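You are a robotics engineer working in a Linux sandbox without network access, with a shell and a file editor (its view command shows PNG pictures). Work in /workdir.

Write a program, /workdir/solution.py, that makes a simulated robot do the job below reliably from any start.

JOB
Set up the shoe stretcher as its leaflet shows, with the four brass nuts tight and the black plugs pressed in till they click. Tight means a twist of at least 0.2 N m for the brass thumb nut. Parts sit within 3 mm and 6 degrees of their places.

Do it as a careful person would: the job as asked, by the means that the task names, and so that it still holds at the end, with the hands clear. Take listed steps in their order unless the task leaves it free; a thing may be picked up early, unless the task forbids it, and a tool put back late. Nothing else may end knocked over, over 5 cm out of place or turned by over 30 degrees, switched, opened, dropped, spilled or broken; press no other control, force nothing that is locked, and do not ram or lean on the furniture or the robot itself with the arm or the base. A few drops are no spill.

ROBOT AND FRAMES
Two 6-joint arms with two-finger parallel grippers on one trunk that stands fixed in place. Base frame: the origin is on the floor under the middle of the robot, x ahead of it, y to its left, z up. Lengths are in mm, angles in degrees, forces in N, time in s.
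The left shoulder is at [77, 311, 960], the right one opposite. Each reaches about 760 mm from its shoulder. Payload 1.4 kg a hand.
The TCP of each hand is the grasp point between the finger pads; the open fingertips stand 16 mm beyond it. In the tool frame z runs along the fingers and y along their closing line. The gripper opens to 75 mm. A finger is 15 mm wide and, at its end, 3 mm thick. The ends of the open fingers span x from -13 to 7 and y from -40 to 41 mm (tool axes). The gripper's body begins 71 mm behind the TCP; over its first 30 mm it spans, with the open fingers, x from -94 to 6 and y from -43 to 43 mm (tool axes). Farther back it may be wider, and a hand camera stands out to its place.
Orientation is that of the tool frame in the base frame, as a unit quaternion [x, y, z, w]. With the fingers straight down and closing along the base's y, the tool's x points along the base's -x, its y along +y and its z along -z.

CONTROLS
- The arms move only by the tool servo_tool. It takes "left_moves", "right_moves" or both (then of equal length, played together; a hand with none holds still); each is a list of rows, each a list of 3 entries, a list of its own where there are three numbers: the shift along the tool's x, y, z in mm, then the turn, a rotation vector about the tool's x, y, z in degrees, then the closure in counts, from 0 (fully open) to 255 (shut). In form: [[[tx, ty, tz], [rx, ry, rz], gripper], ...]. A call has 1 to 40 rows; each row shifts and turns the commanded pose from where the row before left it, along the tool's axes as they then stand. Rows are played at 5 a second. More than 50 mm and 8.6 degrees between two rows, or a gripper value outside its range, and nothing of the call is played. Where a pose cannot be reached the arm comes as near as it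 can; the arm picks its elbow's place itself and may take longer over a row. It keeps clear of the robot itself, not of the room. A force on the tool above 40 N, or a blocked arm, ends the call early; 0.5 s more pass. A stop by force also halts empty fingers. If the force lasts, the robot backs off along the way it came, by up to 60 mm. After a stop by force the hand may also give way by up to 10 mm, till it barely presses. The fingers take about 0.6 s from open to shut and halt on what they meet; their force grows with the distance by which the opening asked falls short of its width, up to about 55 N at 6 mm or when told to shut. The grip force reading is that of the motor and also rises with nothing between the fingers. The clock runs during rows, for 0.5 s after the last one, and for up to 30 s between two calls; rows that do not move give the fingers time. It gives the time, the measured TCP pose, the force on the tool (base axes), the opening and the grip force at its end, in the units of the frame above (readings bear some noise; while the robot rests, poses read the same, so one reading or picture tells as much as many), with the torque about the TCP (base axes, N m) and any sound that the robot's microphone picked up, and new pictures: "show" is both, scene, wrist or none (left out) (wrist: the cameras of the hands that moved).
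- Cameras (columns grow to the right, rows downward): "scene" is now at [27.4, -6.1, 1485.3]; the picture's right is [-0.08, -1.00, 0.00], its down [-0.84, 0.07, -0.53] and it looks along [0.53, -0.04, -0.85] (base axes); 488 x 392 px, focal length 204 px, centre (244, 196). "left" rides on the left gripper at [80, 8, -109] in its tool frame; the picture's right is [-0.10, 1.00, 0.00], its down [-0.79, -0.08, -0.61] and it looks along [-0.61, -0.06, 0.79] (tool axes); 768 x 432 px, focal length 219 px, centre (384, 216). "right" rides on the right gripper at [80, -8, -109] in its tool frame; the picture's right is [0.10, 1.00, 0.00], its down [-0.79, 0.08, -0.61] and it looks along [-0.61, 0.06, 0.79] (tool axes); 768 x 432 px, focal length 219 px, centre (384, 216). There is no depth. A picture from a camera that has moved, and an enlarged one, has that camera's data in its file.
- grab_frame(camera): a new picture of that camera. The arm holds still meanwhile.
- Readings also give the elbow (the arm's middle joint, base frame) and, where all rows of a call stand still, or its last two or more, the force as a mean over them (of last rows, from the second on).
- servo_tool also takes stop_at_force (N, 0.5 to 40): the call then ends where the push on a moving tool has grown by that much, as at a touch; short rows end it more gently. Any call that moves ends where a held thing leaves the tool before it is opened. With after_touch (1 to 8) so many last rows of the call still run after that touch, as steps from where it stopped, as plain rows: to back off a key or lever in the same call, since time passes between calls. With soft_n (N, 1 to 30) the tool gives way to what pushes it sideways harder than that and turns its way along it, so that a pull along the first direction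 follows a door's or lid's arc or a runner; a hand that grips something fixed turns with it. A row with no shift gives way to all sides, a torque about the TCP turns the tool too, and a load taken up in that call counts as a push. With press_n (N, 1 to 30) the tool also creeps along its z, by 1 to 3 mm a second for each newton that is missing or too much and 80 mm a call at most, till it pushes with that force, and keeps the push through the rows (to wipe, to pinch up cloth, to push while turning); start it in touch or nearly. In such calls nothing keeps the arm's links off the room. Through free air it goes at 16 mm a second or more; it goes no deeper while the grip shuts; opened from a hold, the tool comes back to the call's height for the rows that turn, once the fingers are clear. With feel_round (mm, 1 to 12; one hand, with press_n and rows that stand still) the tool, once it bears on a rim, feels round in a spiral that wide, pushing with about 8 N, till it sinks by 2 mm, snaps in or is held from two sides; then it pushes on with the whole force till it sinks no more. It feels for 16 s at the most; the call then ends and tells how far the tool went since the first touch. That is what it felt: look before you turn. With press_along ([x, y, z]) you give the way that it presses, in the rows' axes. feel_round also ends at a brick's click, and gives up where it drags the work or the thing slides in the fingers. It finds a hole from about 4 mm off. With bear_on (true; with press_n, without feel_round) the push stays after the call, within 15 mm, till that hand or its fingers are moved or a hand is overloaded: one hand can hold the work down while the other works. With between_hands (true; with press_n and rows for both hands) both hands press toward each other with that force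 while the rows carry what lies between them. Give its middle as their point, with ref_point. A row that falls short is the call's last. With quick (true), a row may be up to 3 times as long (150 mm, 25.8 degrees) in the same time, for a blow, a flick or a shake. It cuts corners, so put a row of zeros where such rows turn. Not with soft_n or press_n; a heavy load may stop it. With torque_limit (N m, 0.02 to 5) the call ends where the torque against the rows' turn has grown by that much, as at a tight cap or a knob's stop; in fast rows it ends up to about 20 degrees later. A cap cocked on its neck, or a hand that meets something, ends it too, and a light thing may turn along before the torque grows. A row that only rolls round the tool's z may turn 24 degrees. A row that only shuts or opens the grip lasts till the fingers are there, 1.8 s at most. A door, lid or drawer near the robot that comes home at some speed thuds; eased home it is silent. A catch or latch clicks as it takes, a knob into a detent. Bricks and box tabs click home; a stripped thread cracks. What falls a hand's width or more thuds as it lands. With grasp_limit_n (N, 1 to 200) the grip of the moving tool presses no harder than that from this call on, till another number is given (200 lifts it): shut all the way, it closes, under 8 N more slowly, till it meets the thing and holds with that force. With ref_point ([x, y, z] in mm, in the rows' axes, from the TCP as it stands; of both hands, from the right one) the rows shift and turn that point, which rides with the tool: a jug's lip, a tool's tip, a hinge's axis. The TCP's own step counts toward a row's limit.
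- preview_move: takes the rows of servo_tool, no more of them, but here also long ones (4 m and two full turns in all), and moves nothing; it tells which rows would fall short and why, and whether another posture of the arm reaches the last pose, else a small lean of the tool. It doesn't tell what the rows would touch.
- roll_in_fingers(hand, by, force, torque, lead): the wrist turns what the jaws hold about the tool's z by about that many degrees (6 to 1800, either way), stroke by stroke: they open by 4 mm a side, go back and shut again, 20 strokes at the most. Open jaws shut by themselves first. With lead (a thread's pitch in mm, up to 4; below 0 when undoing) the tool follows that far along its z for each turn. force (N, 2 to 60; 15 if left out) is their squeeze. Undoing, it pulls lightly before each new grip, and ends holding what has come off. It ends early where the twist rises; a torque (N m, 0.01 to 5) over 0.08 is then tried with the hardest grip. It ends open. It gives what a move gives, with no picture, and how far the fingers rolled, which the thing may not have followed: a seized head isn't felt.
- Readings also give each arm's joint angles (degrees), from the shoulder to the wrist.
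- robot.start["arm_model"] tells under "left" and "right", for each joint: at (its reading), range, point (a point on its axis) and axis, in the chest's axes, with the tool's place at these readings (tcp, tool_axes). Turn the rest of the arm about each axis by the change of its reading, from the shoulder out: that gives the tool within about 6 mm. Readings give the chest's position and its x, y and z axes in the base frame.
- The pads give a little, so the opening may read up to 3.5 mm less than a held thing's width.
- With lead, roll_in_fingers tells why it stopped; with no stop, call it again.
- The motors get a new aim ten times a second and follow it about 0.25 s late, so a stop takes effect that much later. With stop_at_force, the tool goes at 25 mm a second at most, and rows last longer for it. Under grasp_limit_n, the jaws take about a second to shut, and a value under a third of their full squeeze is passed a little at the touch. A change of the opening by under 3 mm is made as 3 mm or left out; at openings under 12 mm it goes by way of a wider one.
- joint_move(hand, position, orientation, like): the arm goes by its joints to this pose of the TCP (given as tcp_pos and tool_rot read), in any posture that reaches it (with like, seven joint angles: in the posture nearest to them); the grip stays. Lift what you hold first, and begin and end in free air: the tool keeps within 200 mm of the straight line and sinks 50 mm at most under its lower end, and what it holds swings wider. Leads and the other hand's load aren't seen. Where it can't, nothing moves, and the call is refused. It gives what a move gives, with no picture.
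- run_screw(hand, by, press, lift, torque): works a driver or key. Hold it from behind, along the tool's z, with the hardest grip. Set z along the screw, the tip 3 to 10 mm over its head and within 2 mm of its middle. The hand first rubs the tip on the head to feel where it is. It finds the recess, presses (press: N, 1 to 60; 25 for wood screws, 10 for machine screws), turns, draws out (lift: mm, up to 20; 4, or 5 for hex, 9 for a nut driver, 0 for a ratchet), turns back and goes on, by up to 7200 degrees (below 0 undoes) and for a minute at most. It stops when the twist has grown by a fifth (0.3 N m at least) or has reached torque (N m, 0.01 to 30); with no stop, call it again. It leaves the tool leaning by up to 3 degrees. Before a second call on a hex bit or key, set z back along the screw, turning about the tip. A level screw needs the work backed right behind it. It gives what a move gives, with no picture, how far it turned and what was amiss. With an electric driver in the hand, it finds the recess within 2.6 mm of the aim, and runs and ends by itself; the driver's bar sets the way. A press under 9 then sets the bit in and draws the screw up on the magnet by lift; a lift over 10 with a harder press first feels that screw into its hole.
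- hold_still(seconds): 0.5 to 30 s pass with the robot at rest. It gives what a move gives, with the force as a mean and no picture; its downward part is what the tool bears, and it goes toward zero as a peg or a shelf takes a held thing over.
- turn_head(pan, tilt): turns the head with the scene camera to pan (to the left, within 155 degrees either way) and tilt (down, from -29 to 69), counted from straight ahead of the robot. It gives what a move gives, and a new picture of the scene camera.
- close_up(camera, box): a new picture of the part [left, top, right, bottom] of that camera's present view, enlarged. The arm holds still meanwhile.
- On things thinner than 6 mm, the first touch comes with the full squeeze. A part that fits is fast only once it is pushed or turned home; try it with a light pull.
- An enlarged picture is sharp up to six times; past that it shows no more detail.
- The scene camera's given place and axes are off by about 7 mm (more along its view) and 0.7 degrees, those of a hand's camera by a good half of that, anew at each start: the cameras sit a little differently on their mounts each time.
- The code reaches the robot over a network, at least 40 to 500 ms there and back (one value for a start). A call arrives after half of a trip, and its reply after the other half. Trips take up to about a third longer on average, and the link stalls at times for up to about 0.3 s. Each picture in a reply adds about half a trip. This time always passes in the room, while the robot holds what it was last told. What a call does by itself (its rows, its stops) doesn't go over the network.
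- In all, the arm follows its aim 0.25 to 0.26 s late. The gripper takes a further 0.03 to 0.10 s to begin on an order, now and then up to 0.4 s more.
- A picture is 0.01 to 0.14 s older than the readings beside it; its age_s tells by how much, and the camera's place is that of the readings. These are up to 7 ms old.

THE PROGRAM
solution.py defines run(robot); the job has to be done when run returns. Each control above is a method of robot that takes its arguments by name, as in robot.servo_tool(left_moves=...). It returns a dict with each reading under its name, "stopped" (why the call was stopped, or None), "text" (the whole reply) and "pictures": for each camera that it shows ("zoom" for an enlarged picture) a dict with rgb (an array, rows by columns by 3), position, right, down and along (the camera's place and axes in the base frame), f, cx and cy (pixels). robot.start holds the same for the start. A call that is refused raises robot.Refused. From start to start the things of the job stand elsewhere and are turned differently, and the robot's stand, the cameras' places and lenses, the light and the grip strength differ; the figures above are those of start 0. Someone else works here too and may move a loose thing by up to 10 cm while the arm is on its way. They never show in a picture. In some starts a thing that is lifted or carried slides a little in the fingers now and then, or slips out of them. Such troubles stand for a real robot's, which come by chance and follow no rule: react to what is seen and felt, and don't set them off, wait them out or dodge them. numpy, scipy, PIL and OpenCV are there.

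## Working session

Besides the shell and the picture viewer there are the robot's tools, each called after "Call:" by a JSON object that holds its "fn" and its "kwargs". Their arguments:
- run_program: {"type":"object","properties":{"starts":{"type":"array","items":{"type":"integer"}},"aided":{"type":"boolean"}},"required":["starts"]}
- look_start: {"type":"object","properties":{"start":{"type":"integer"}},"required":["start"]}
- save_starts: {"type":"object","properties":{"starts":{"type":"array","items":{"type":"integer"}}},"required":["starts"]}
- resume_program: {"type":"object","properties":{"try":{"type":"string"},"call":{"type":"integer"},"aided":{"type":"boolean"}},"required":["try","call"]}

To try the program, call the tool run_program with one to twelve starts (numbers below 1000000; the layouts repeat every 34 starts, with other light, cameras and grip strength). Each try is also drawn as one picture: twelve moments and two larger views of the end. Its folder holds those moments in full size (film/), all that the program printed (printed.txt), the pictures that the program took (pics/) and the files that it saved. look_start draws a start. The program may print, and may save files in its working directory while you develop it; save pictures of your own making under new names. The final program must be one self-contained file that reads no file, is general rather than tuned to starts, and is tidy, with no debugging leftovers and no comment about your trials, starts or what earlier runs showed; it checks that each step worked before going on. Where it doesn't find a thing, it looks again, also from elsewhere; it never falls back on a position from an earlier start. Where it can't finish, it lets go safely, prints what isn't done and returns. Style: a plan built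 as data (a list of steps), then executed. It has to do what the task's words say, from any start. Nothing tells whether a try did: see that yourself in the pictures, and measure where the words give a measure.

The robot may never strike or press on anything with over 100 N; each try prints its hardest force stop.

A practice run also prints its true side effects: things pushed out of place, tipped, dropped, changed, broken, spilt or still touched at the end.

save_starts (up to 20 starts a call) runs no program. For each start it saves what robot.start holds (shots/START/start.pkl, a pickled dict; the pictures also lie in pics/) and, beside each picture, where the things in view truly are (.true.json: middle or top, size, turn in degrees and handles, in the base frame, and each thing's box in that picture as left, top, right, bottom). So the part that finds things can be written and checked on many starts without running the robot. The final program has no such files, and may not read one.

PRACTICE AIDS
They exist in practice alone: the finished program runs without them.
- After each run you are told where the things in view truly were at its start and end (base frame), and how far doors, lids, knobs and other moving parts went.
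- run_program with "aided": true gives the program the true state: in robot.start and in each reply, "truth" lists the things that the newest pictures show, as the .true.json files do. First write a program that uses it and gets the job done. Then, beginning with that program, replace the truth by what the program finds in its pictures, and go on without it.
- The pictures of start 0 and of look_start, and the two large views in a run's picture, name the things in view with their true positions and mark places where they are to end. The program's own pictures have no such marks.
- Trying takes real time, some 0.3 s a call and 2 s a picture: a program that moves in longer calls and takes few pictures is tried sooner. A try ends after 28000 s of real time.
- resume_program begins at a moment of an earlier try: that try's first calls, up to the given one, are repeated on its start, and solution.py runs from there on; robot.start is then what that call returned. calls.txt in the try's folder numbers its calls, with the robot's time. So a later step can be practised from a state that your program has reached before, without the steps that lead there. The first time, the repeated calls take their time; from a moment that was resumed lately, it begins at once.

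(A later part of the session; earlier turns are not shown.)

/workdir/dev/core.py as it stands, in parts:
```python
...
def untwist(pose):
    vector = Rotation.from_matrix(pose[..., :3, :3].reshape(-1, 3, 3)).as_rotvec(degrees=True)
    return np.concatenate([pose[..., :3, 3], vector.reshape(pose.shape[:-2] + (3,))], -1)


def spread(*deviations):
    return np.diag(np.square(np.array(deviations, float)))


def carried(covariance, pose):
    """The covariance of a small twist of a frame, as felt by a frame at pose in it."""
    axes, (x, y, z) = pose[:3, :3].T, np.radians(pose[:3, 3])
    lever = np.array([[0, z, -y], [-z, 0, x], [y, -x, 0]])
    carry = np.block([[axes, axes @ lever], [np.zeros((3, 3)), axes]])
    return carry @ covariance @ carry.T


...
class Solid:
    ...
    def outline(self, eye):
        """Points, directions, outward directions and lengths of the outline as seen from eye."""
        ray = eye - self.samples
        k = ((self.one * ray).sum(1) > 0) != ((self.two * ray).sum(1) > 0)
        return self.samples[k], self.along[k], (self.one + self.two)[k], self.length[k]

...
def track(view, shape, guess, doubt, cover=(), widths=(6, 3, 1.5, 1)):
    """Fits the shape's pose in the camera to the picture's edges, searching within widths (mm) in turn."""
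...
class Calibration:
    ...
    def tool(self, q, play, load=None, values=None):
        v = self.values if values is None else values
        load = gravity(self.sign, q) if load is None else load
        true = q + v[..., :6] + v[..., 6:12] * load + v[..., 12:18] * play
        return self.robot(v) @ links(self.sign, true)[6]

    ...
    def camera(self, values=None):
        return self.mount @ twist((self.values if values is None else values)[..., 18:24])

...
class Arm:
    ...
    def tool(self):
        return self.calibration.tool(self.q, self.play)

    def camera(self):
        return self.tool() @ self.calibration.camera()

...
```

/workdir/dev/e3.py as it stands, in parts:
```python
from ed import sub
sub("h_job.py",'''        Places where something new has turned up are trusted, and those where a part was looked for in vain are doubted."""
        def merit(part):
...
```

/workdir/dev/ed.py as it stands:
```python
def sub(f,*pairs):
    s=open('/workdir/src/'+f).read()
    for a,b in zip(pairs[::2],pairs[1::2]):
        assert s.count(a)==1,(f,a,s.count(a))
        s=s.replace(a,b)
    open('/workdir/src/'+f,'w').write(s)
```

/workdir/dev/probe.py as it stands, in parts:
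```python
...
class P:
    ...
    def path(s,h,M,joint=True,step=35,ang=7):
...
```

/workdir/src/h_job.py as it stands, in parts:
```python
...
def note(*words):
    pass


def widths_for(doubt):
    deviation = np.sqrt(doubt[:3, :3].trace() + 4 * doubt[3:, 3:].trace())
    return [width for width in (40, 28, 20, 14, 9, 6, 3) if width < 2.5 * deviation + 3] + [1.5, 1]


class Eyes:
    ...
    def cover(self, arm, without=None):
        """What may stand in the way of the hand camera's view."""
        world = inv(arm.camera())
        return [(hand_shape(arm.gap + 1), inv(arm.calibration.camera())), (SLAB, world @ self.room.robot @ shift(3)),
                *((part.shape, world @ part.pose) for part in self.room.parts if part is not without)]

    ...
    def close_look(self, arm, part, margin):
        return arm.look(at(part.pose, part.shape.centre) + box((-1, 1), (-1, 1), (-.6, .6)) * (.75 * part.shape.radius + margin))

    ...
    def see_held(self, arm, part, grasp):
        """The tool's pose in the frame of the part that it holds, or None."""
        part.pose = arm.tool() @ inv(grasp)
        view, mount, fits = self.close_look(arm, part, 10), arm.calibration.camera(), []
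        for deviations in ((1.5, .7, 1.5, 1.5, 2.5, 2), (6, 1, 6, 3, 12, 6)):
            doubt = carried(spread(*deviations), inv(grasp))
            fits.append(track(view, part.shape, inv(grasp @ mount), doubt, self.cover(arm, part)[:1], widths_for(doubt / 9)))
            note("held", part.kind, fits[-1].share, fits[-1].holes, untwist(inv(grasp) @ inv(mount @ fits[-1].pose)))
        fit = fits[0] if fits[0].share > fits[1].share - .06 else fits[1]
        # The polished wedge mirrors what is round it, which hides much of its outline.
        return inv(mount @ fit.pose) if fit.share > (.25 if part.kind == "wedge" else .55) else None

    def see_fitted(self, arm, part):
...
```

```bash
cd /workdir; cat src/c_vision.py; cat dev/lab.py; cat release.py; cat dev/stub.py; cat dev/t33.py; cat dev/t34.py
```

```text
# ---------------------------------------------------------------- vision


class View:
    """A picture with its lens, white-balanced."""

    def __init__(self, picture, white=None):
        raw = np.asarray(picture["rgb"])
        self.f, self.centre = picture["f"], np.array([picture["cx"], picture["cy"]]) - .5
        self.size = np.array(raw.shape[1::-1])
        self.white = white_of(raw) if white is None else white
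        self.rgb = cv2.GaussianBlur(raw.astype(np.float32), (0, 0), .7) / np.float32(self.white)
        u, _, v = np.linalg.svd(np.array([picture["right"], picture["down"], picture["along"]]).T)
        self.given = frame(u @ v, picture["position"])

    def pixels(self, points):
        return self.f * points[..., :2] / np.maximum(points[..., 2:], 1e-3) + self.centre

    def shows(self, points, margin=4):
        pixels = self.pixels(points)
        return (points[..., 2] > 10) & (pixels > margin).all(-1) & (pixels < self.size - 1 - margin).all(-1)

    def sample(self, pixels):
        pixels = pixels.astype(np.float32)
        return cv2.remap(self.rgb, pixels[..., 0], pixels[..., 1], cv2.INTER_LINEAR, borderMode=cv2.BORDER_REPLICATE)


def white_of(rgb):
    colours = cv2.blur(rgb, (3, 3))[::3, ::3].reshape(-1, 3).astype(float)
    colours = colours[colours.max(1) < 250]
    colours = colours[colours.min(1) >= np.percentile(colours.min(1), 85)]
    return np.median(colours / colours.mean(1, keepdims=True), 0)


def tones(rgb):
    """Hue and saturation."""
    total = rgb.sum(-1) + 12
    a, b = (rgb[..., 0] - rgb[..., 1]) / total, (rgb[..., 1] - rgb[..., 2]) / total
    return np.degrees(np.arctan2(b, a)), np.hypot(a, b)


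# Bands of hue with soft ends, and the saturations from which each begins to count and counts in full.
HUES = {"red": [(-45, -25, 12, 22, .04, .11)], "wood": [(24, 36, 62, 70, .04, .10)],
        "brown": [(4, 12, 34, 46, .03, .08)], "blue": [(-165, -150, -105, -90, .06, .16)],
        "brass": [(45, 60, 95, 110, .15, .25), (72, 82, 102, 115, .06, .11)]}


def likeness(stuff, rgb):
    hue, saturation = tones(rgb)
    if stuff in HUES:
        return np.max([np.minimum(ramp(hue, a, b), ramp(hue, d, c)) * ramp(saturation, pale, full)
                       for a, b, c, d, pale, full in HUES[stuff]], 0)
    if stuff == "steel":
        return ramp(saturation, .17, .06)
    return -1.6 * np.log(rgb.max(-1) + 8)


def find_edges(view, stuff, pixels, normals, reach):
    """How far along its normal each point has an edge with stuff on the inner side, and how clearly."""
    w = 3
    steps = np.arange(-reach - w, reach + w + 1.)
    rgb = view.sample(pixels[:, None] + steps[:, None] * normals[:, None])
    change = np.linalg.norm(rgb[:, w + 1:1 - w] - rgb[:, w - 1:-w - 1], axis=-1)
    contrast = change / (rgb[:, w:-w].mean(-1) + 30)
    if stuff == "grey":
        clear = ramp(contrast, 0, .3)
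    elif stuff == "brass":
        clear = 1.2 * np.sqrt(contrast)
    else:
        sums = np.cumsum(np.pad(likeness(stuff, rgb), ((0, 0), (1, 0))), 1)
        k = np.arange(w, len(steps) - w)
        clear = np.minimum((sums[:, k] - sums[:, k - w] - sums[:, k + w + 1] + sums[:, k + 1]) / w, 1)
    steps, rows = steps[w:-w], np.arange(len(pixels))
    k = (clear * (1 - .4 * (steps / reach) ** 2)).argmax(1)
    strength = ramp(clear[rows, k], .2, .6)
    k = np.clip((change * (np.abs(steps - steps[k][:, None]) <= 1)).argmax(1), 1, len(steps) - 2)
    a, b, c = change[rows, k - 1], change[rows, k], change[rows, k + 1]
    return steps[k] + np.clip(.5 * (a - c) / np.minimum(a - 2 * b + c, -1e-3), -.6, .6), strength


def visible_edges(view, shape, pose, cover):
    """The shape's outline and hole rims that the view should show, by stuff; cover: (shape, pose) in the way."""
    eye = inv(pose)[:3, 3]
    groups = [(solid.stuff, solid.outline(eye)) for solid in shape.solids]
    groups += [("hole", rim) for rim in shape.rims(eye)]
    stuffs = np.concatenate([np.full(len(group[0]), stuff, "U5") for stuff, group in groups])
    owner = np.concatenate([np.full(len(group[0]), i) for i, (_, group) in enumerate(groups)])
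    points, along, out, length = (np.concatenate(column) for column in zip(*(group for _, group in groups)))
    keep = view.shows(at(pose, points))
    keep &= (stuffs != "steel") | (out[:, 2] > -.5)
    for i, solid in enumerate(shape.solids if len(shape.solids) > 1 else ()):
        test = keep & (owner != i) & (stuffs != "hole")
        keep[test] = ~solid.hides(eye, points[test], .4)
        if solid.stuff == "black":
            keep[test & keep] = ~solid.hides(eye, eye + 2 * (points[test & keep] - eye), .4)
    for other, other_pose in cover:
        into = inv(other_pose) @ pose
        for solid in other.solids:
            keep[keep] = ~solid.hides(at(into, eye), at(into, points[keep]), 1.)
    return stuffs[keep], points[keep], along[keep], out[keep], length[keep]


class Fit:
    """A pose of a shape in a camera: what the picture tells of it, and how much of the outline bears it out."""

    def __init__(self, pose, told=np.zeros((6, 6)), share=0., length=0., holes=0.):
        self.pose, self.told, self.share, self.length, self.holes = pose, told, share, length, holes


def track(view, shape, guess, doubt, cover=(), widths=(6, 3, 1.5, 1)):
    """Fits the shape's pose in the camera to the picture's edges, searching within widths (mm) in turn."""
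    pose, prior, fit = guess, np.linalg.inv(doubt), Fit(guess)
    for width in widths:
        stuffs, points, along, out, length = visible_edges(view, shape, pose, cover)
        if len(points) < 6:
            return Fit(pose)
        seen = at(pose, points)
        normals = np.cross(seen, along @ pose[:3, :3].T)
        normals = unit(normals[:, :2] * np.sign((normals * (out @ pose[:3, :3].T)).sum(1))[:, None])
        pixels, scale = view.pixels(seen), view.f / seen[:, 2]
        strength = np.zeros(len(points))
        for stuff in np.unique(stuffs):
            k = stuffs == stuff
            reach = min(width, 4 if stuff == "hole" else 8 if stuff == "steel" else width) * np.median(scale[k])
            cue = "brass" if shape is SHAPES["nut"] else stuff
            offset, strength[k] = find_edges(view, cue, pixels[k], normals[k], int(np.clip(reach, 2, 60)))
            pixels[k] += offset[:, None] * normals[k]
        strength *= (stuffs != "steel") | (width <= 8)
        length = length * np.linalg.norm(np.cross(unit(seen), along @ pose[:3, :3].T), axis=1)
        noise = np.hypot(.35, scale * max(.2, width / 5))
        weight = strength * length / np.where(stuffs == "red", 12, np.where(np.isin(stuffs, ("hole", "steel")), 3, 6))
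        for _ in range(4):
            seen = at(pose, points)
            miss = ((pixels - view.pixels(seen)) * normals).sum(1)
            pull = np.c_[normals, -(normals * seen[:, :2]).sum(1) / seen[:, 2]] * view.f / seen[:, 2:] @ pose[:3, :3]
            slope = np.c_[pull, np.radians(np.cross(points, pull))]
            trust = weight / noise ** 2 / (1 + (miss / noise / 2) ** 2) ** 2
            told = slope.T @ (trust[:, None] * slope)
            pose = pose @ twist(np.linalg.solve(told + prior, slope.T @ (trust * miss) - prior @ untwist(inv(guess) @ pose)))
        agree = length * (strength > .3) * (np.abs(miss) < .6 + np.where(stuffs == "brass", .9, .5) * scale)
        rims = np.isin(stuffs, ("hole", "steel"))
        share = agree.sum() / length.sum()
        fit = Fit(pose, told, share, agree.sum(), agree[rims].sum() / length[rims].sum() if rims.any() else share)
    return fit
"""dev harness: overlays, logs, checkpoints"""
import os
os.environ.setdefault("OMP_NUM_THREADS","1"); os.environ.setdefault("OPENBLAS_NUM_THREADS","1")
import core as K, numpy as np, cv2, pickle, copy, time, traceback
from core import *
np.set_printoptions(precision=1,suppress=True,linewidth=220)
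N=[0]; LOG=[]; OV={"on":True}
def note(*w): print(N[0],*[("%.2f"%x if isinstance(x,float) else x) for x in w],file=open("notes.txt","a"))
K.note=note
_call=K.Link.call
KNOWN=("left_","right_","chest","head","right joints","left joints","text","stopped","pictures","clock","stops so far")
def call(s,control,**kw):
    r=_call(s,control,**kw); N[0]+=1
    LOG.append({k:v for k,v in r.items() if k!="pictures"}|dict(n=N[0],call=control,kw=kw,cmd={h:a.command.copy() for h,a in s.arms.items()},q={h:a.q for h,a in s.arms.items()}))
    if r.get("stopped"): note("   !",control,r["stopped"])
    x={k:v for k,v in r.items() if not k.startswith(KNOWN) and not(isinstance(v,str) and v=="" and (k=="taken" or "f, cx" in k))}
    if x: note("   +",x)
    return r
K.Link.call=call
_track=K.track
def track(view,shape,guess,doubt,cover=(),*a,**k):
    f=_track(view,shape,guess,doubt,cover,*a,**k)
    kind=[k_ for k_,v in SHAPES.items() if v is shape]
    if kind and kind[0] in OV.get("dump",()) and view.size[0]<1000:
        os.makedirs("views",exist_ok=True); v=copy.copy(view); v.rgb=v.rgb.astype(np.float16); pickle.dump((kind[0],v,f.pose,cover[:1],f.share),open(f"views/{N[0]:04d}.pkl","wb"))
    if not OV["on"] or view.size[0]>1000: return f
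    if OV.get("view") is not view: OV.update(view=view,im=np.uint8(np.clip(view.rgb[...,::-1]/255,0,1)**.7*255).copy(),n=N[0])
    im=OV["im"]
    for pose,col in ((guess,(0,0,255)),(f.pose,(0,255,0))):
        for u in view.pixels(at(pose,visible_edges(view,shape,pose,cover)[1])).round().astype(int): im[u[1]:u[1]+(2 if col[1] else 1),u[0]:u[0]+(2 if col[1] else 1)]=col
    os.makedirs("ov",exist_ok=True); cv2.putText(im,str(OV["n"]),(3,16),0,.6,(255,0,255),2); cv2.imwrite(f"ov/{OV['n']:04d}.jpg",im,[1,88]); return f
K.track=track
def save(): pickle.dump(LOG,open("log.pkl","wb"))
def keep(name,job,extra=None):
    for l in job.link.lenses.values(): l.rgb=None
    r=job.link.robot; job.link.robot=None; os.makedirs("ck",exist_ok=True); pickle.dump((job,extra,N[0]),open(f"ck/{name}.pkl","wb")); job.link.robot=r; note("CHECKPOINT",name)
def back(path,robot):
    job,extra,N[0]=pickle.load(open("/workdir/runs/"+path+".pkl","rb")); job.link.robot=robot; return job,extra
def upgrade(J):
    """bring an older checkpoint up to date"""
    for a in J.arms:
        if not hasattr(a,"shunned"): a.shunned=[]
        c=a.calibration
        if not hasattr(c,"tie"):
            k=Calibration(c.sign,c.base); k.views,k.finger_views=c.views,c.finger_views; [k.solve() for _ in range(4)]; a.calibration=k
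    if not hasattr(J.room,"bare"): J.room.bare=J.room.table&(J.room.clutter<=TABLE); J.room.upset=set()
    for p in J.room.parts:
        p.kind=p.kind.replace("spare bar","plug stand")
        if not hasattr(p,"ambiguous"): p.ambiguous=p.kind=="plug"
    return J
def txt():
    r=LOG[-1]; note("     TEXT",[l for l in r["text"].split("\n") if l.split(":")[0] not in r])
def go(robot,ck=None,first=0,last=99):
    """run the plan from a checkpoint, keeping one after every step"""
    try:
        if ck:
            J,i=back(ck,robot); J.__class__=Job; upgrade(J); first=first or i+1
        else: J=Job(robot)
        for i,step in list(enumerate(PLAN))[first:last+1]:
            t=time.process_time(); ok=J.do(step); note("STEP",i,step.title,ok,"clock %.0f cpu %.0f"%(max([l.get("clock",0) for l in LOG[-9:]]+[0]),time.process_time()-t))
            if not ok: print("FAILED",i,step.title); break
            keep(f"s{i}",J,i)
        else: print("DONE")
        J.withdraw()
    except Exception: traceback.print_exc(file=__import__("sys").stdout)
    save()
"""dev only: writes the self-contained solution.py from src/, without the note() statements"""
import ast,glob,re,sys,subprocess
src="".join(open(f).read() for f in sorted(glob.glob("/workdir/src/[a-z]_*.py")))
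lines=src.split("\n"); drop=set()
for n in ast.walk(ast.parse(src)):
    if isinstance(n,ast.Expr) and isinstance(n.value,ast.Call) and getattr(n.value.func,"id","")=="note": drop|=set(range(n.lineno-1,n.end_lineno))
    if isinstance(n,ast.FunctionDef) and n.name=="note": drop|=set(range(n.lineno-1,n.end_lineno+2))
out="\n".join(l for i,l in enumerate(lines) if i not in drop)
ast.parse(out); assert not re.search(r"\bnote\(",out)
open(sys.argv[1] if len(sys.argv)>1 else "/workdir/solution.py","w").write(out); print(len(out.split("\n")),"lines")
import sys; sys.path.insert(0,"/workdir/dev")
from lab import *
def run(robot):
    go(robot)
from replay import *
lab.OV["on"]=False
def case(f):
    c=pickle.load(open(f,"rb")); v=c["view"]; c["view"]=View(picture(pics(c["run"])[c["n"]]),v.white)
    c["full"]=[(hand_shape(c["gap"]+1),inv(c["mount"]))]+[(SLAB if k=="slab" else SHAPES[k],p) for k,p in c["cover"]]
    return c
def fits(c,grasp=None,full=True):
    g=c["grasp"] if grasp is None else grasp; out=[]
    for dev,w in (((1.5,.7,1.5,1.5,2.5,2),(2.5,1.5,1,1)),((1.5,.7,1.5,1.5,2.5,2),None),((6,1,6,3,12,6),None)):
        d=carried(spread(*dev),inv(g)); f=K.track(c["view"],SHAPES[c["kind"]],inv(g@c["mount"]),d,c["full"][:99 if full else 1],w or widths_for(d/9))
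        out.append((f.share,f.holes,f.length/SHAPES[c["kind"]].radius,untwist(inv(g)@inv(c["mount"]@f.pose))))
    return out
if __name__=="__main__":
    R={}
    for f in sorted(glob.glob("/workdir/held/*.pkl"))[int(sys.argv[1])::2]:
        c=case(f); R[f.split("/")[-1][:-4]]=(c["kind"],fits(c))
    pickle.dump(R,open(f"/tmp/h{sys.argv[1]}.pkl","wb"))
import pickle,numpy as np
np.set_printoptions(precision=1,suppress=True,linewidth=200)
R=pickle.load(open("/tmp/h0.pkl","rb"))|pickle.load(open("/tmp/h1.pkl","rb"))
for k,(kind,F) in sorted(R.items(),key=lambda x:(x[1][0][-5:],x[0])):
    d=max(np.linalg.norm((a[3]-b[3])[:3]) for a in F for b in F)
    if d>2 or max(f[0] for f in F)<.6 or min(f[2] for f in F)<1.5: print(k.replace("start",""),kind[-6:],*["| %.2f %.1f %s"%(f[0],f[2],f[3][[0,2,4]]) for f in F])
```

```bash
cd /workdir/dev; ls /tmp/h0.pkl /tmp/h1.pkl; python3 t34.py | wc -l; python3 t34.py | cut -c1-150
```

```text
/tmp/h0.pkl
/tmp/h1.pkl
61
055_13_0550  block | 0.64 2.3 [-0.3 -2.8 -1.8] | 0.79 2.9 [-1.  -2.3 -5.4] | 0.83 3.0 [ 0.5 -4.8 -4.8]
055_13_0553  block | 0.77 2.7 [ 0.5 -0.8  1.3] | 0.62 2.3 [ 0.5 -0.2  3.4] | 0.71 2.6 [-0.6  2.4  3.4]
055_19_0616  block | 0.74 3.1 [-0.   0.2 -0.4] | 0.72 3.0 [ 0.2 -0.1 -0.4] | 0.63 2.7 [ 1.1 -2.7 -2.7]
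056_24_0752  block | 0.67 2.8 [-0.5 -1.  -1. ] | 0.64 2.7 [-0.5 -1.  -1. ] | 0.79 3.3 [-0.3 -3.2 -3.7]
057_29_0539  block | 0.89 3.7 [ 1.2 -0.3 -0.2] | 0.88 3.6 [ 1.2 -0.3 -0.2] | 0.64 2.6 [ 2.1 -3.3 -5.1]
057_29_0604  block | 0.70 2.4 [ 1.1 -2.3 -4.5] | 0.68 2.4 [ 1.2 -2.4 -4.9] | 0.83 2.9 [ 5.2 -8.3 -4.2]
060_25_0579  block | 0.51 2.0 [ 0.3  0.  -0.2] | 0.57 2.2 [ 0.9 -2.2 -2.8] | 0.63 2.4 [ 2.6 -5.4 -2.5]
060_25_0582  block | 0.54 2.1 [-0.3  0.7  0.3] | 0.53 2.0 [-0.3  0.7  0.4] | 0.61 2.4 [-2.5  4.7 -1.4]
060_27_0558  block | 0.46 1.8 [ 0.  -0.3 -0.5] | 0.52 2.0 [ 0.  -1.2 -1.7] | 0.53 2.1 [ 0.1 -1.4 -1.7]
060_33_0532  block | 0.16 0.8 [ 0.3 -1.3 -1.9] | 0.14 0.7 [-1.3 -0.4 -2.5] | 1.00 5.8 [  0.7 -16.8  -1.2]
060_47_0868  block | 0.59 2.1 [ 0.3 -2.1 -2.2] | 0.61 2.2 [ 0.3 -2.1 -2.1] | 0.82 2.9 [ 1.5 -4.7 -5.7]
060_47_0871  block | 0.72 2.6 [ 0.2 -0.4  0. ] | 0.62 2.3 [-0.2  0.9  4. ] | 0.65 2.4 [-1.6  5.   4.9]
060_59_0676  block | 0.50 2.1 [-0.7 -0.8  0.7] | 0.58 2.4 [-0.7 -2.4 -3. ] | 0.76 3.0 [ 1.6 -7.1 -5. ]
060_59_0679  block | 0.56 2.2 [-0.3  0.3 -0.4] | 0.55 2.2 [-0.2  0.1 -0.3] | 0.67 2.7 [-2.4  5.5  1.3]
055_13_0906 nut | 1.00 6.0 [ 1.4 -1.8 -0.1] | 1.00 6.2 [ 1.  -1.7  1.3] | 1.00 6.2 [ 2.1 -3.5  1.7]
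055_13_0999 nut | 0.26 1.3 [-0.3  0.2  1.4] | 0.25 1.3 [-0.3  0.2  1.5] | 1.00 5.2 [4.6 2.2 0.4]
055_17_0933 nut | 0.26 1.4 [-1.9 -1.   0.6] | 1.00 5.0 [2.3 1.4 0.2] | 1.00 5.1 [2.1 1.7 0.1]
055_3_0753 nut | 0.00 0.0 [ 0.  0. -0.] | 0.00 0.0 [ 0.  0. -0.] | 0.00 0.0 [ 0.  0. -0.]
055_3_0937 nut | 0.95 4.6 [ 0.4 -1.1 -2.3] | 0.96 4.7 [ 0.4 -1.  -2.3] | 0.78 4.1 [-3.9  0.3  5.4]
055_3_0940 nut | 0.97 4.7 [ 0.3 -0.7 -0.6] | 0.97 4.7 [ 0.3 -0.7 -0.6] | 1.00 4.8 [ 2.3 -4.   0.2]
055_7_1041 nut | 1.00 6.0 [ 1.6 -0.5  0.2] | 1.00 6.0 [ 1.7 -0.6  0.2] | 1.00 6.2 [ 1.9 -8.1 15.6]
055_7_1044 nut | 1.00 6.0 [ 0.2 -0.3 -0.1] | 1.00 6.0 [ 0.2 -0.3 -0.1] | 0.98 5.9 [ 1.  -2.2  2.1]
056_21_0742 nut | 1.00 6.1 [ 1.7 -0.6  0.1] | 1.00 6.1 [ 1.7 -0.7  0.1] | 1.00 6.2 [ 2.6 -2.6  2.1]
056_21_0745 nut | 0.99 6.0 [-0.1  0.2  0.1] | 1.00 6.2 [-0.   0.1  0.1] | 0.96 5.9 [ 1.1 -3.   4.8]
056_21_0899 nut | 0.98 6.1 [-0.4  0.5  0.2] | 0.98 6.3 [-0.4  0.4  0.4] | 0.99 6.3 [-0.2 -3.2  7.1]
056_22_0937 nut | 1.00 6.0 [ 0.4 -0.2 -0.3] | 0.99 6.0 [ 0.5 -0.2 -0.4] | 1.00 6.0 [ 2.3 -3.9  3.9]
056_22_0941 nut | 0.96 5.9 [ 0.1 -0.6  2.4] | 0.96 5.9 [ 0.2 -0.9  3. ] | 0.96 5.9 [ 0.8 -4.9 10.4]
056_23_0702 nut | 0.25 1.3 [-1.  -0.1  2.3] | 0.25 1.3 [-1.  -0.1  2.3] | 1.00 5.1 [4.3 2.7 0.5]
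056_24_1124 nut | 0.99 5.7 [ 0.7  1.7 -0.3] | 0.97 5.6 [ 0.7  1.7 -0.3] | 0.96 5.6 [-0.5  3.7 -1.1]
056_24_1127 nut | 0.97 5.5 [-0.4  0.8 -0.2] | 0.97 5.5 [-0.5  0.8 -0.1] | 0.80 4.1 [-2.2  3.  14.9]
056_26_0774 nut | 0.97 5.8 [ 0.  -0.   0.6] | 0.97 5.9 [ 0.  -0.1  0.6] | 1.00 6.3 [ 1.5 -6.2 10.8]
057_28_0563 nut | 0.58 3.0 [ 0.4  0.2 -0.2] | 0.56 2.9 [ 0.3  0.3 -0.3] | 0.68 4.1 [  7.8  -1.6 -16.5]
057_28_0576 nut | 0.68 4.1 [ 0.3 -0.3 -0. ] | 0.68 4.2 [ 0.3 -0.4 -0. ] | 0.60 2.9 [  5.    1.3 -15.3]
057_28_0589 nut | 0.68 4.2 [ 0.3 -0.4 -0. ] | 0.69 4.2 [ 0.3 -0.2 -0.4] | 0.58 2.8 [  5.3   0.8 -14.5]
057_28_0602 nut | 0.64 3.9 [ 0.1 -0.2  0.1] | 0.65 4.0 [ 0.1 -0.2  0.4] | 0.56 2.7 [  5.    1.3 -14.7]
057_28_0615 nut | 0.71 4.4 [ 0.2 -0.3 -0. ] | 0.72 4.4 [ 0.2 -0.3  0.1] | 0.57 2.7 [  5.3   0.9 -14.3]
057_28_0628 nut | 0.65 4.1 [ 0.1 -0.2  0.2] | 0.65 4.0 [ 0.2 -0.4  0.1] | 0.57 2.7 [  5.2   1.4 -15. ]
057_29_0976 nut | 0.95 4.7 [ 0.7 -0.6 -1.7] | 0.89 4.5 [ 0.7 -0.6 -1.8] | 0.87 4.3 [ 3.9 -5.8 -2.4]
057_29_0979 nut | 0.99 4.9 [ 0.1 -0.3  0.1] | 0.90 4.4 [ 0.6 -0.9 -1.8] | 0.88 4.3 [ 3.  -5.3 -0.7]
057_32_0767 nut | 1.00 6.1 [ 0.5 -0.5 -0.3] | 1.00 6.1 [ 0.4 -0.4 -0.4] | 0.98 6.3 [ 0.4 -8.6 18.6]
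060_27_0803 nut | 0.09 0.5 [-1.  -0.8 -1.2] | 1.00 5.7 [3.5 2.2 0.9] | 0.97 5.6 [3.6 2.3 0.6]
060_27_0881 nut | 0.99 6.0 [ 0.2 -0.3  0. ] | 0.99 6.0 [ 0.2 -0.3  0. ] | 0.99 6.2 [ 1.  -2.7  4.2]
060_31_0693 nut | 1.00 6.0 [-0.3 -0.6  0.2] | 1.00 6.0 [-0.3 -0.5 -0.1] | 1.00 6.1 [ 0.5 -3.1  4.7]
060_31_0696 nut | 0.99 5.9 [-0.3  0.4 -0.1] | 1.00 6.1 [-0.2  0.3 -0.1] | 1.00 6.1 [ 1. -3.  5.]
060_31_0774 nut | 1.00 6.2 [ 0.7 -1.8  3.4] | 1.00 6.1 [ 0.6 -1.3  2.2] | 1.00 6.2 [ 0.8 -3.3  7. ]
060_31_0850 nut | 0.76 0.9 [0.2 0.2 0.7] | 0.76 0.9 [0.2 0.2 0.7] | 0.76 0.9 [-0.8  0.1  3.8]
060_33_0830 nut | 0.95 4.5 [-0.2  0.5  0.2] | 0.57 2.9 [-2.1 -0.9  1.5] | 0.64 3.5 [-0.7 -3.6 -1.8]
060_33_0833 nut | 0.65 3.5 [ 0.1 -0.1 -0. ] | 0.64 3.5 [ 0.1 -0.1  0. ] | 0.87 4.7 [ 8.1 -7.2 -4.6]
060_3_0777 nut | 0.00 0.0 [ 0. -0. -0.] | 0.00 0.0 [ 0. -0. -0.] | 0.00 0.0 [ 0. -0. -0.]
060_3_0870 nut | 0.93 4.7 [-1.3 -0.4  0.5] | 0.92 4.6 [-0.5 -1.5 -2.3] | 0.78 4.3 [-4.5 -0.8  5. ]
060_3_0873 nut | 0.97 4.8 [ 0.3 -0.6 -1.3] | 0.98 4.8 [ 0.4 -0.7 -1.3] | 0.98 4.8 [ 3.  -5.  -0.2]
060_25_0290 plug | 0.57 1.7 [-0.   0.1  0.1] | 0.57 1.7 [-0.   0.1  0.1] | 0.58 1.6 [-0.3  0.3  1. ]
060_25_0500 plug | 0.80 3.1 [-1.2  0.4 -0.4] | 0.90 3.3 [-1.3  0.5 -0.4] | 0.86 3.5 [-3.5  3.8  1.7]
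060_27_0484 plug | 0.00 0.0 [-0.1 -0.  -0. ] | 1.00 3.6 [-4.4 -1.2 -2.5] | 1.00 3.6 [-5.7  0.1 -1.1]
060_47_0787 plug | 0.82 3.5 [0.8 0.6 0.1] | 0.82 3.6 [0.8 0.6 0.1] | 0.91 4.0 [-0.7  4.1 -3.8]
060_59_0263 plug | 0.59 1.8 [0.4 0.3 0.4] | 0.59 1.8 [0.4 0.3 0.4] | 0.51 1.4 [ 0.5 -0.1  1. ]
060_1_0153 wedge | 0.13 0.4 [ 0.2 -0.2  0.3] | 0.35 0.9 [3.  1.1 2.5] | 0.49 1.3 [ 5.5 -7.9  6.8]
060_27_0163 wedge | 0.25 1.4 [ 0.3 -0.1  2.5] | 0.48 2.5 [2.1 0.5 1. ] | 0.48 2.5 [ 2.7 -0.1  0.4]
060_33_0143 wedge | 0.50 2.8 [-0.  -0.5  0.9] | 0.50 2.8 [-0.  -0.5  0.9] | 0.50 2.8 [ 0.  -0.6  1. ]
060_3_0144 wedge | 0.57 3.1 [ 0.7 -0.2  0.6] | 0.57 3.1 [ 0.7 -0.2  0.6] | 0.55 3.1 [ 0.8 -0.2  0.4]
060_3_0171 wedge | 0.00 0.0 [ 0. -0. -0.] | 0.00 0.0 [ 0. -0. -0.] | 0.00 0.0 [ 0. -0. -0.]
```

```bash
cd /workdir; cat > /tmp/e1.py <<'EOF'
import sys; sys.path.insert(0,"/workdir/dev")
from ed import sub
sub("h_job.py",'''        """The tool's pose in the frame of the part that it holds, or None."""
        part.pose = arm.tool() @ inv(grasp)
        view, mount, fits = self.close_look(arm, part, 10), arm.calibration.camera(), []
        for deviations in ((1.5, .7, 1.5, 1.5, 2.5, 2), (6, 1, 6, 3, 12, 6)):
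            doubt = carried(spread(*deviations), inv(grasp))
            fits.append(track(view, part.shape, inv(grasp @ mount), doubt, self.cover(arm, part)[:1], widths_for(doubt / 9)))
            note("held", part.kind, fits[-1].share, fits[-1].holes, untwist(inv(grasp) @ inv(mount @ fits[-1].pose)))
        fit = fits[0] if fits[0].share > fits[1].share - .06 else fits[1]
        # The polished wedge mirrors what is round it, which hides much of its outline.
        return inv(mount @ fit.pose) if fit.share > (.25 if part.kind == "wedge" else .55) else None
''','''        """The tool's pose in the frame of the part that it holds, or None. A slide in the fingers must show clearly."""
        part.pose = arm.tool() @ inv(grasp)
        view, mount, best = self.close_look(arm, part, 10), arm.calibration.camera(), None
        firm, slid = (carried(spread(*deviations), inv(grasp)) for deviations in ((1.5, .7, 1.5, 1.5, 2.5, 2), (6, 1, 6, 3, 12, 6)))
        for doubt, widths in ((firm, (2.5, 1.5, 1, 1)), (firm, widths_for(firm / 9)), (slid, widths_for(slid / 9))):
            fit = track(view, part.shape, inv(grasp @ mount), doubt, self.cover(arm, part), widths)
            note("held", part.kind, fit.share, fit.holes, untwist(inv(grasp) @ inv(mount @ fit.pose)))
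            if best is None or fit.share > best.share + .06 and (fit.share > .92 or best.share < .42):
                best = fit
        # The polished wedge mirrors what is round it, which hides much of its outline.
        return inv(mount @ best.pose) if best.share > (.25 if part.kind == "wedge" else .42) else None
''')
EOF
cat dev/ed.py; python3 /tmp/e1.py; for r in 060_start47 060_start59 056_start24 055_start13; do echo == $r; grep -E "push|standing|TROUBLE|!|STEP 1[3579]" runs/$r/notes.txt | grep -v "torque" | cut -c1-150 | head -90; done
```

```text
def sub(f,*pairs):
    s=open('/workdir/src/'+f).read()
    for a,b in zip(pairs[::2],pairs[1::2]):
        assert s.count(a)==1,(f,a,s.count(a))
        s=s.replace(a,b)
    open('/workdir/src/'+f,'w').write(s)
== 060_start47
392 standing 0.94 [-0.6 -0.2  0.1]
396 push 8 [-1.4  1.  -3.7] [-0.7  0.5  5.7]
397 push 13 [-4.   1.9 -6.9] [ 3.9 -1.  12. ]
398 push 17 [-6.   2.2 -9.9] [ 4.5 -1.3 16.6]
399    ! servo_tool stopped in row 5 (left hand): the arm was blocked (hand on something outside); the commanded pose is now the measured one
401 push 20 [-2.2  0.2 -2.6] [ 2.3 -1.   1.4]
402    ! servo_tool stopped in row 8 (left hand): the arm was blocked (hand on something outside); the commanded pose is now the measured one
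404 push 23 [-4.9  2.3 -4.3] [-0.1  0.3  1.4]
405    ! servo_tool stopped in row 8 (left hand): the arm was blocked (hand on something outside); the commanded pose is now the measured one
407 push 26 [-18.7   7.6 -14.2] [ 1.5 -0.4  1.6]
409 TROUBLE press the inner plug till it clicks (left stretcher) the plug did not click
413 standing 0.93 [-0.4 -0.7  0.3]
417 push 8 [-1.5  0.6 -3.4] [-2.1  1.3  6. ]
418 push 13 [-5.8  0.5 -7.3] [ 3.6 -1.3 12.5]
419 push 17 [-7.7 -0.3 -9.4] [-3.7  3.5 15.2]
420    ! servo_tool stopped in row 5 (left hand): the arm was blocked (hand on something outside); the commanded pose is now the measured one
422 push 20 [-3.9 -0.7 -2.8] [ 1.1 -0.7  2. ]
423    ! servo_tool stopped in row 8 (left hand): the arm was blocked (hand on something outside); the commanded pose is now the measured one
425 push 23 [-3.7  0.1 -2.9] [-5.3  3.1  0.1]
426    ! servo_tool stopped in row 8 (left hand): the arm was blocked (hand on something outside); the commanded pose is now the measured one
428 push 26 [-9.4  0.6 -5.9] [-3.6  1.9  0.4]
430 TROUBLE press the inner plug till it clicks (left stretcher) the plug did not click
434 standing 0.67 [ 0.9  1.6 -0.3]
440 push 8 [-1.3  0.5 -3.3] [ 1.9 -0.1  6.3]
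441 push 13 [-3.   1.4 -6.2] [ 3.1 -1.  12.2]
442 push 17 [-4.   1.7 -8.2] [ 4.  -1.  16.4]
443    ! servo_tool stopped in row 5 (left hand): the arm was blocked (hand on something outside); the commanded pose is now the measured one
445 push 20 [-0.9 -0.4 -1.7] [ 2.6 -1.4  1.9]
446    ! servo_tool stopped in row 8 (left hand): the arm was blocked (hand on something outside); the commanded pose is now the measured one
448 push 23 [-2.  -0.6 -2.2] [ 0.9 -0.1  1.1]
449    ! servo_tool stopped in row 4 (left hand): the force on the tool passed its limit at 40 N (the readings are from after the stop); the commanded
451 TROUBLE press the inner plug till it clicks (left stretcher) stopped in row 4 (left hand): the force on the tool passed its limit at 40 N (the rea
455 standing 0.84 [-0.2 -1.4 -0.1]
459 push 8 [-1.  -1.3 -3. ] [ 1.5 -0.1  6.8]
460 push 13 [-3.1 -2.6 -6.1] [-1.2  1.1 11.9]
461 push 17 [-4.7 -2.7 -8.7] [ 4.  -1.8 17.5]
462 push 20 [ -6.   -3.8 -10.5] [ 2.8 -0.3 20.6]
463    ! servo_tool stopped in row 5 (left hand): the arm was blocked (hand on something outside); the commanded pose is now the measured one
465 push 23 [-0.3 -0.9 -1. ] [-2.6  3.2 -0.1]
466    ! servo_tool stopped in row 8 (left hand): the arm was blocked (hand on something outside); the commanded pose is now the measured one
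468 push 26 [-14.6  -5.6 -13.1] [ 2.8 -2.2  1.9]
470 TROUBLE press the inner plug till it clicks (left stretcher) the plug did not click
474 standing 0.74 [0.7 0.2 0.8]
478 push 8 [-3.3  0.7 -4.4] [-2.1  0.9  6.8]
479 push 13 [-17.2   5.5 -18.9] [-0.2  0.4 11.6]
481 STEP 13 press the inner plug till it clicks (left stretcher) True clock 1090 cpu 2
573 standing 0.87 [0.9 3.1 0.1]
579 push 8 [-1.4  1.7 -4.1] [ 3.9 -2.2  7.2]
580 push 13 [-11.3   6.4 -12.7] [-0.9  0.9 11.3]
581    ! servo_tool stopped in row 5 (left hand): the arm was blocked (hand on something outside); the commanded pose is now the measured one
583 push 17 [-15.    7.9 -14.1] [ 2.8 -1.6  0.9]
584    ! servo_tool stopped in row 8 (left hand): the arm was blocked (hand on something outside); the commanded pose is now the measured one
586 push 20 [-15.8   7.3 -14.3] [ 1.8 -1.9  1.4]
587    ! servo_tool stopped in row 8 (left hand): the arm was blocked (hand on something outside); the commanded pose is now the measured one
589 push 23 [-16.6   6.2 -14.6] [ 3.1 -1.4  1.1]
590    ! servo_tool stopped in row 9 (left hand): the arm was blocked (hand on something outside); the commanded pose is now the measured one
592 push 26 [-16.6   6.3 -14.4] [ 2.8 -1.3  1.6]
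594 TROUBLE press the inner plug till it clicks (right stretcher) the plug did not click
599 standing 0.87 [ 0.1 -2.  -0.3]
605 push 8 [-1.3 -1.7 -4.2] [-0.3  0.2  6.4]
606 push 13 [-13.   -7.8 -13.8] [-0.1  0.1 10.8]
607    ! servo_tool stopped in row 4 (right hand): the force on the tool passed its limit at 40 N (the readings are from after the stop); the commande
609 TROUBLE press the inner plug till it clicks (right stretcher) stopped in row 4 (right hand): the force on the tool passed its limit at 40 N (the r
613 standing 0.85 [ 0.  -0.1  0.5]
617 push 8 [-2.3 -1.4 -4.9] [4.6 3.  8. ]
618 push 13 [-7.  -3.3 -9.3] [ 2.8  1.9 12.4]
619    ! servo_tool stopped in row 5 (right hand): the arm was blocked (hand on something outside); the commanded pose is now the measured one
621 push 17 [-4.3 -1.7 -4.6] [-0.1 -0.7  1.6]
622    ! servo_tool stopped in row 8 (right hand): the arm was blocked (hand on something outside); the commanded pose is now the measured one
624 push 20 [-16.7  -9.2 -14.5] [ 0.  -0.4  2.1]
625    ! servo_tool stopped in row 8 (right hand): the arm was blocked (hand on something outside); the commanded pose is now the measured one
627 push 23 [-17.   -9.1 -14.7] [-0.9  0.   1. ]
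628    ! servo_tool stopped in row 9 (right hand): the arm was blocked (hand on something outside); the commanded pose is now the measured one
630 push 26 [-18.3  -9.8 -15.3] [-0.5  0.   1.8]
632 TROUBLE press the inner plug till it clicks (right stretcher) the plug did not click
637 standing 0.72 [-0.1  2.2  0.2]
645 push 8 [-1.6 -0.9 -3.5] [-0.3  0.1  6.5]
646 push 13 [-4.7 -1.4 -6.8] [ 1.7 -0.9 11.7]
647 push 17 [-13.   -3.8 -13.4] [ 0.1  0.5 16.4]
649 STEP 15 press the inner plug till it clicks (right stretcher) True clock 1442 cpu 2
690 standing 0.96 [ 0.5 -0.8  0.8]
696 push 8 [-0.9 -0.4 -3.2] [0.2 0.  6.1]
697 push 13 [-2.9  0.3 -5.3] [-2.   0.6 11. ]
698 push 17 [-3.9  0.6 -7.2] [-3.5  1.2 15.2]
699 push 20 [-4.3  0.2 -8.8] [-3.9  1.1 18.1]
701 STEP 17 press the outer plug till it clicks (left stretcher) True clock 1554 cpu 0
846 standing 0.92 [-0.4  1.3  0.1]
850 push 8 [-2.2 -1.7 -4.3] [3.4 1.8 7.7]
851 push 13 [-4.8 -2.2 -6.8] [ 3.6  2.  11.8]
852 push 17 [-6.7 -2.2 -9.4] [ 4.5  2.6 15.9]
== 060_start59
289 standing 0.99 [ 0.4 -0.3  0.5]
293 push 8 [-2.7  1.  -1.6] [-1.   0.5  6.6]
294 push 13 [-4.   1.4 -3.8] [ 3.6 -1.  12.9]
295 push 17 [-6.1  2.3 -6.3] [ 3.3 -1.1 17.3]
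297 STEP 13 press the inner plug till it clicks (left stretcher) True clock 583 cpu 0
407 TROUBLE stand a plug in the inner toe half (right stretcher) the plug did not catch
461 standing 0.78 [1.  1.2 0.2]
467 push 8 [ 0.8  0.  -0.7] [ 6.7 -1.6  9.2]
468 push 13 [-0.4  0.6 -2.8] [-1.2  0.7 11.9]
469 push 17 [-2.6  1.6 -6.3] [ 3.5 -1.4 17.2]
471 STEP 15 press the inner plug till it clicks (right stretcher) True clock 897 cpu 1
522 standing 0.98 [-0.7 -0.2  0.3]
526 push 8 [-1.1  1.1 -1.2] [ 6.2 -0.7 10. ]
527 push 13 [-2.5  1.4 -3.1] [ 6.  -0.8 15. ]
528 push 17 [-3.2  1.4 -5. ] [ 4.4 -0.7 17.9]
530 STEP 17 press the outer plug till it clicks (left stretcher) True clock 1020 cpu 0
578 standing 0.86 [ 0.5 -0.7  0. ]
582 push 8 [-7.6 -5.  -7.7] [-0.3 -0.4  5.4]
583 push 13 [-17.3  -9.6 -17.7] [ 3.2  2.1 11.4]
584    ! servo_tool stopped in row 5 (right hand): the arm was blocked (hand on something outside); the commanded pose is now the measured one
586 push 17 [-15.9  -9.  -16. ] [-1.8  0.4  2.4]
587    ! servo_tool stopped in row 7 (right hand): the arm was blocked (hand on something outside); the commanded pose is now the measured one
589 push 20 [-15.9  -8.9 -15.9] [-0.7 -0.2  1.1]
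590    ! servo_tool stopped in row 8 (right hand): the arm was blocked (hand on something outside); the commanded pose is now the measured one
592 push 23 [-16.   -8.8 -16. ] [-0.5 -0.4  0. ]
593    ! servo_tool stopped in row 8 (right hand): the arm was blocked (hand on something outside); the commanded pose is now the measured one
595 push 26 [-16.1  -8.8 -16.1] [-0.3 -0.2  1.1]
597 TROUBLE press the outer plug till it clicks (right stretcher) the plug did not click
601 standing 0.86 [-0.  -0.4  0.3]
607 push 8 [-1.  -1.  -3.9] [-1.3 -1.3  6.4]
608 push 13 [-3.3 -1.2 -6.2] [-3.8 -2.7 10.9]
609    ! servo_tool stopped in row 5 (right hand): the arm was blocked (hand on something outside); the commanded pose is now the measured one
611 push 17 [-0.5  0.7 -3. ] [0.3 0.  0.9]
612    ! servo_tool stopped in row 7 (right hand): the arm was blocked (hand on something outside); the commanded pose is now the measured one
614 push 20 [-0.6  0.5 -2.9] [1.1 0.  1.7]
615    ! servo_tool stopped in row 8 (right hand): the arm was blocked (hand on something outside); the commanded pose is now the measured one
617 push 23 [-0.7  0.3 -3.1] [ 0.6 -0.8  1.3]
618    ! servo_tool stopped in row 8 (right hand): the arm was blocked (hand on something outside); the commanded pose is now the measured one
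620 push 26 [-9.  -4.7 -8.7] [-1.1  0.   1.8]
622 TROUBLE press the outer plug till it clicks (right stretcher) the plug did not click
627 standing 0.84 [0.8 1.2 0.6]
633 push 8 [-0.2  0.1 -0.6] [-0.9  0.1  6.4]
634 push 13 [-2.   1.3 -3.5] [ 1.7 -1.5 12. ]
635    ! servo_tool stopped in row 5 (left hand): the arm was blocked (hand on something outside); the commanded pose is now the measured one
637 push 17 [ 0.8 -0.   1.5] [-0.1  0.5  1. ]
638    ! servo_tool stopped in row 8 (left hand): the arm was blocked (hand on something outside); the commanded pose is now the measured one
640 push 20 [0.8 0.  0.2] [ 3.8 -2.6  2.7]
642 STEP 19 press the outer plug till it clicks (right stretcher) True clock 1226 cpu 1
1064    ! servo_tool stopped in row 30 (left hand): the held thing left the tool; the commanded pose is now the measured one
== 056_start24
454 standing 0.95 [ 1.  -2.3  0.3]
466 push 8 [-2.1 -0.5 -3.5] [2.6 0.7 8.1]
467 push 13 [-4.1 -1.3 -6.4] [ 5.9  2.3 13.7]
468 push 17 [-5.7 -2.2 -8.6] [ 4.   1.3 16.7]
469 push 20 [ -7.5  -2.8 -11.1] [ 5.5  2.3 20.2]
470    ! servo_tool stopped in row 5 (right hand): the arm was blocked (hand on something outside); the commanded pose is now the measured one
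472 push 23 [-1.4 -0.3 -2.1] [-0.5 -0.1  1.7]
473    ! servo_tool stopped in row 8 (right hand): the arm was blocked (hand on something outside); the commanded pose is now the measured one
475 push 26 [-1.6 -0.4 -2. ] [-0.4 -0.4  1.7]
477 TROUBLE press the inner plug till it clicks (left stretcher) the plug did not click
481 standing 0.96 [1.3 0.1 1. ]
485 push 8 [ 0.1 -0.2 -2.3] [0.9 0.4 6.3]
486 push 13 [-2.1 -0.7 -4.4] [-0.8 -0.6 11.3]
487 push 17 [-4.2 -1.  -7.1] [ 2.1  0.8 15.3]
489 STEP 13 press the inner plug till it clicks (left stretcher) True clock 1101 cpu 1
560 standing 0.97 [-0.8  0.   0.2]
564 push 8 [-1.9 -1.2 -3.4] [2.  0.4 7. ]
565 push 13 [-3.3 -1.6 -5.1] [ 3.8  0.4 12.4]
566 push 17 [-4.8 -2.  -6.6] [ 2.8  0.7 16.1]
567 push 20 [-5.8 -2.5 -8.7] [ 2.1  0.4 18.1]
569 STEP 15 press the inner plug till it clicks (right stretcher) True clock 1274 cpu 0
594 standing 0.90 [ 0.7 -2.   0.2]
600 push 8 [-2.  -0.2 -3.1] [4.7 1.6 7.7]
601 push 13 [-3.9 -1.3 -5.5] [ 4.4  1.8 12.7]
602    ! servo_tool stopped in row 5 (right hand): the arm was blocked (hand on something outside); the commanded pose is now the measured one
604 push 17 [-1.2  0.5 -1.5] [-0.4 -0.2  1.7]
605    ! servo_tool stopped in row 7 (right hand): the arm was blocked (hand on something outside); the commanded pose is now the measured one
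607 push 20 [-1.5  0.6 -1.8] [0.5 0.5 1.8]
608    ! servo_tool stopped in row 8 (right hand): the arm was blocked (hand on something outside); the commanded pose is now the measured one
610 push 23 [-2.   0.5 -1.8] [0.  0.1 1.7]
611    ! servo_tool stopped in row 5 (right hand): the force on the tool passed its limit at 40 N (the readings are from after the stop); the commande
613 TROUBLE press the outer plug till it clicks (left stretcher) stopped in row 5 (right hand): the force on the tool passed its limit at 40 N (the re
617 standing 0.87 [-0.7  0.8 -0.1]
621 push 8 [-1.5 -0.7 -2.8] [-2.  -1.1  6. ]
622 push 13 [-4.2 -1.4 -5.6] [ 1.   0.4 11.2]
623 push 17 [-5.2 -1.8 -7.7] [ 2.4  1.3 16.9]
624    ! servo_tool stopped in row 5 (right hand): the arm was blocked (hand on something outside); the commanded pose is now the measured one
626 push 20 [-1.1 -0.4 -2. ] [-0.8  0.   1.9]
627    ! servo_tool stopped in row 8 (right hand): the arm was blocked (hand on something outside); the commanded pose is now the measured one
629 push 23 [-8.2 -2.3 -7.8] [ 0.4 -0.2  0.8]
631 STEP 17 press the outer plug till it clicks (left stretcher) True clock 1412 cpu 1
686 standing 1.00 [-0.7  1.1  0.6]
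690 push 8 [-2.4 -0.7 -3.6] [-0.6  0.   6. ]
691 push 13 [-3.1 -0.8 -4.9] [ 0.3 -0.3 10.8]
692 push 17 [-4.3 -1.  -6.9] [ 3.9  0.2 16.8]
694 STEP 19 press the outer plug till it clicks (right stretcher) True clock 1552 cpu 0
== 055_start13
328 standing 0.91 [-0.1 -0.3  0.1]
334 push 8 [ 0.2  1.4 -1.4] [ 2.6 -0.7  6.7]
335 push 13 [-1.3  2.1 -3.9] [ 3.2 -0.9 12.5]
336 push 17 [-2.9  2.4 -6.5] [ 3.2 -1.3 16.5]
338 STEP 13 press the inner plug till it clicks (left stretcher) True clock 739 cpu 0
381 standing 0.87 [ 0.3 -0.7 -0.1]
389 push 8 [-2.6 -1.6 -1.1] [-4.7 -2.1  5.5]
390 push 13 [-5.2 -2.8 -4.7] [-3.  -1.4 10.9]
391    ! servo_tool stopped in row 5 (right hand): the arm was blocked (hand on something outside); the commanded pose is now the measured one
393 push 17 [-2.3 -1.   0.3] [0.5 0.  2. ]
394    ! servo_tool stopped in row 7 (right hand): the arm was blocked (hand on something outside); the commanded pose is now the measured one
396 push 20 [-2.7 -0.9  0.1] [-0.7  0.4  1.7]
397    ! servo_tool stopped in row 8 (right hand): the arm was blocked (hand on something outside); the commanded pose is now the measured one
399 push 23 [-17.7  -8.6 -12.6] [-0.4 -0.2  0.9]
400    ! servo_tool stopped in row 8 (right hand): the arm was blocked (hand on something outside); the commanded pose is now the measured one
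402 push 26 [-18.1  -8.5 -12.7] [-0.4  0.   1.7]
404 TROUBLE press the inner plug till it clicks (right stretcher) the plug did not click
409 standing 0.88 [ 0.9 -0.6  0.6]
413 push 8 [ 0.6 -0.1 -1. ] [5.8 3.7 9.3]
414 push 13 [-1.5 -0.4 -3.7] [ 4.5  3.1 13.2]
415    ! servo_tool stopped in row 5 (right hand): the arm was blocked (hand on something outside); the commanded pose is now the measured one
417 push 17 [ 0.9  0.9 -0.6] [ 0.2 -0.1  1.6]
419 STEP 15 press the inner plug till it clicks (right stretcher) True clock 892 cpu 1
456 standing 0.94 [ 0.2 -1.2  0.6]
460 push 8 [-0.3  1.1 -1.6] [ 3.5 -0.7  7.1]
461 push 13 [-1.1  1.3 -3.6] [ 5.4 -0.6 13.5]
462 push 17 [-2.9  1.9 -5.6] [-2.   1.1 15. ]
463 push 20 [-3.1  1.9 -6.9] [ 0.8  0.1 17.7]
465 STEP 17 press the outer plug till it clicks (left stretcher) True clock 990 cpu 0
529 standing 0.91 [-0.4 -0.   0. ]
533 push 8 [ 0.1 -1.4 -0.3] [1.5 0.9 7.2]
534 push 13 [-1.2 -1.6 -2.4] [ 0.5  0.2 11.3]
535 push 17 [-3.3 -2.1 -4.9] [ 0.9  0.9 15.7]
537 STEP 19 press the outer plug till it clicks (right stretcher) True clock 1146 cpu 0
846    ! servo_tool stopped in row 9 (left hand): the held thing left the tool; the commanded pose is now the measured one
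848 TROUBLE slip a nut over the heel post (left stretcher) stopped in row 9 (left hand): the held thing left the tool; the commanded pose is now the m
877 TROUBLE slip a nut over the heel post (left stretcher) the nut is not where it was
```

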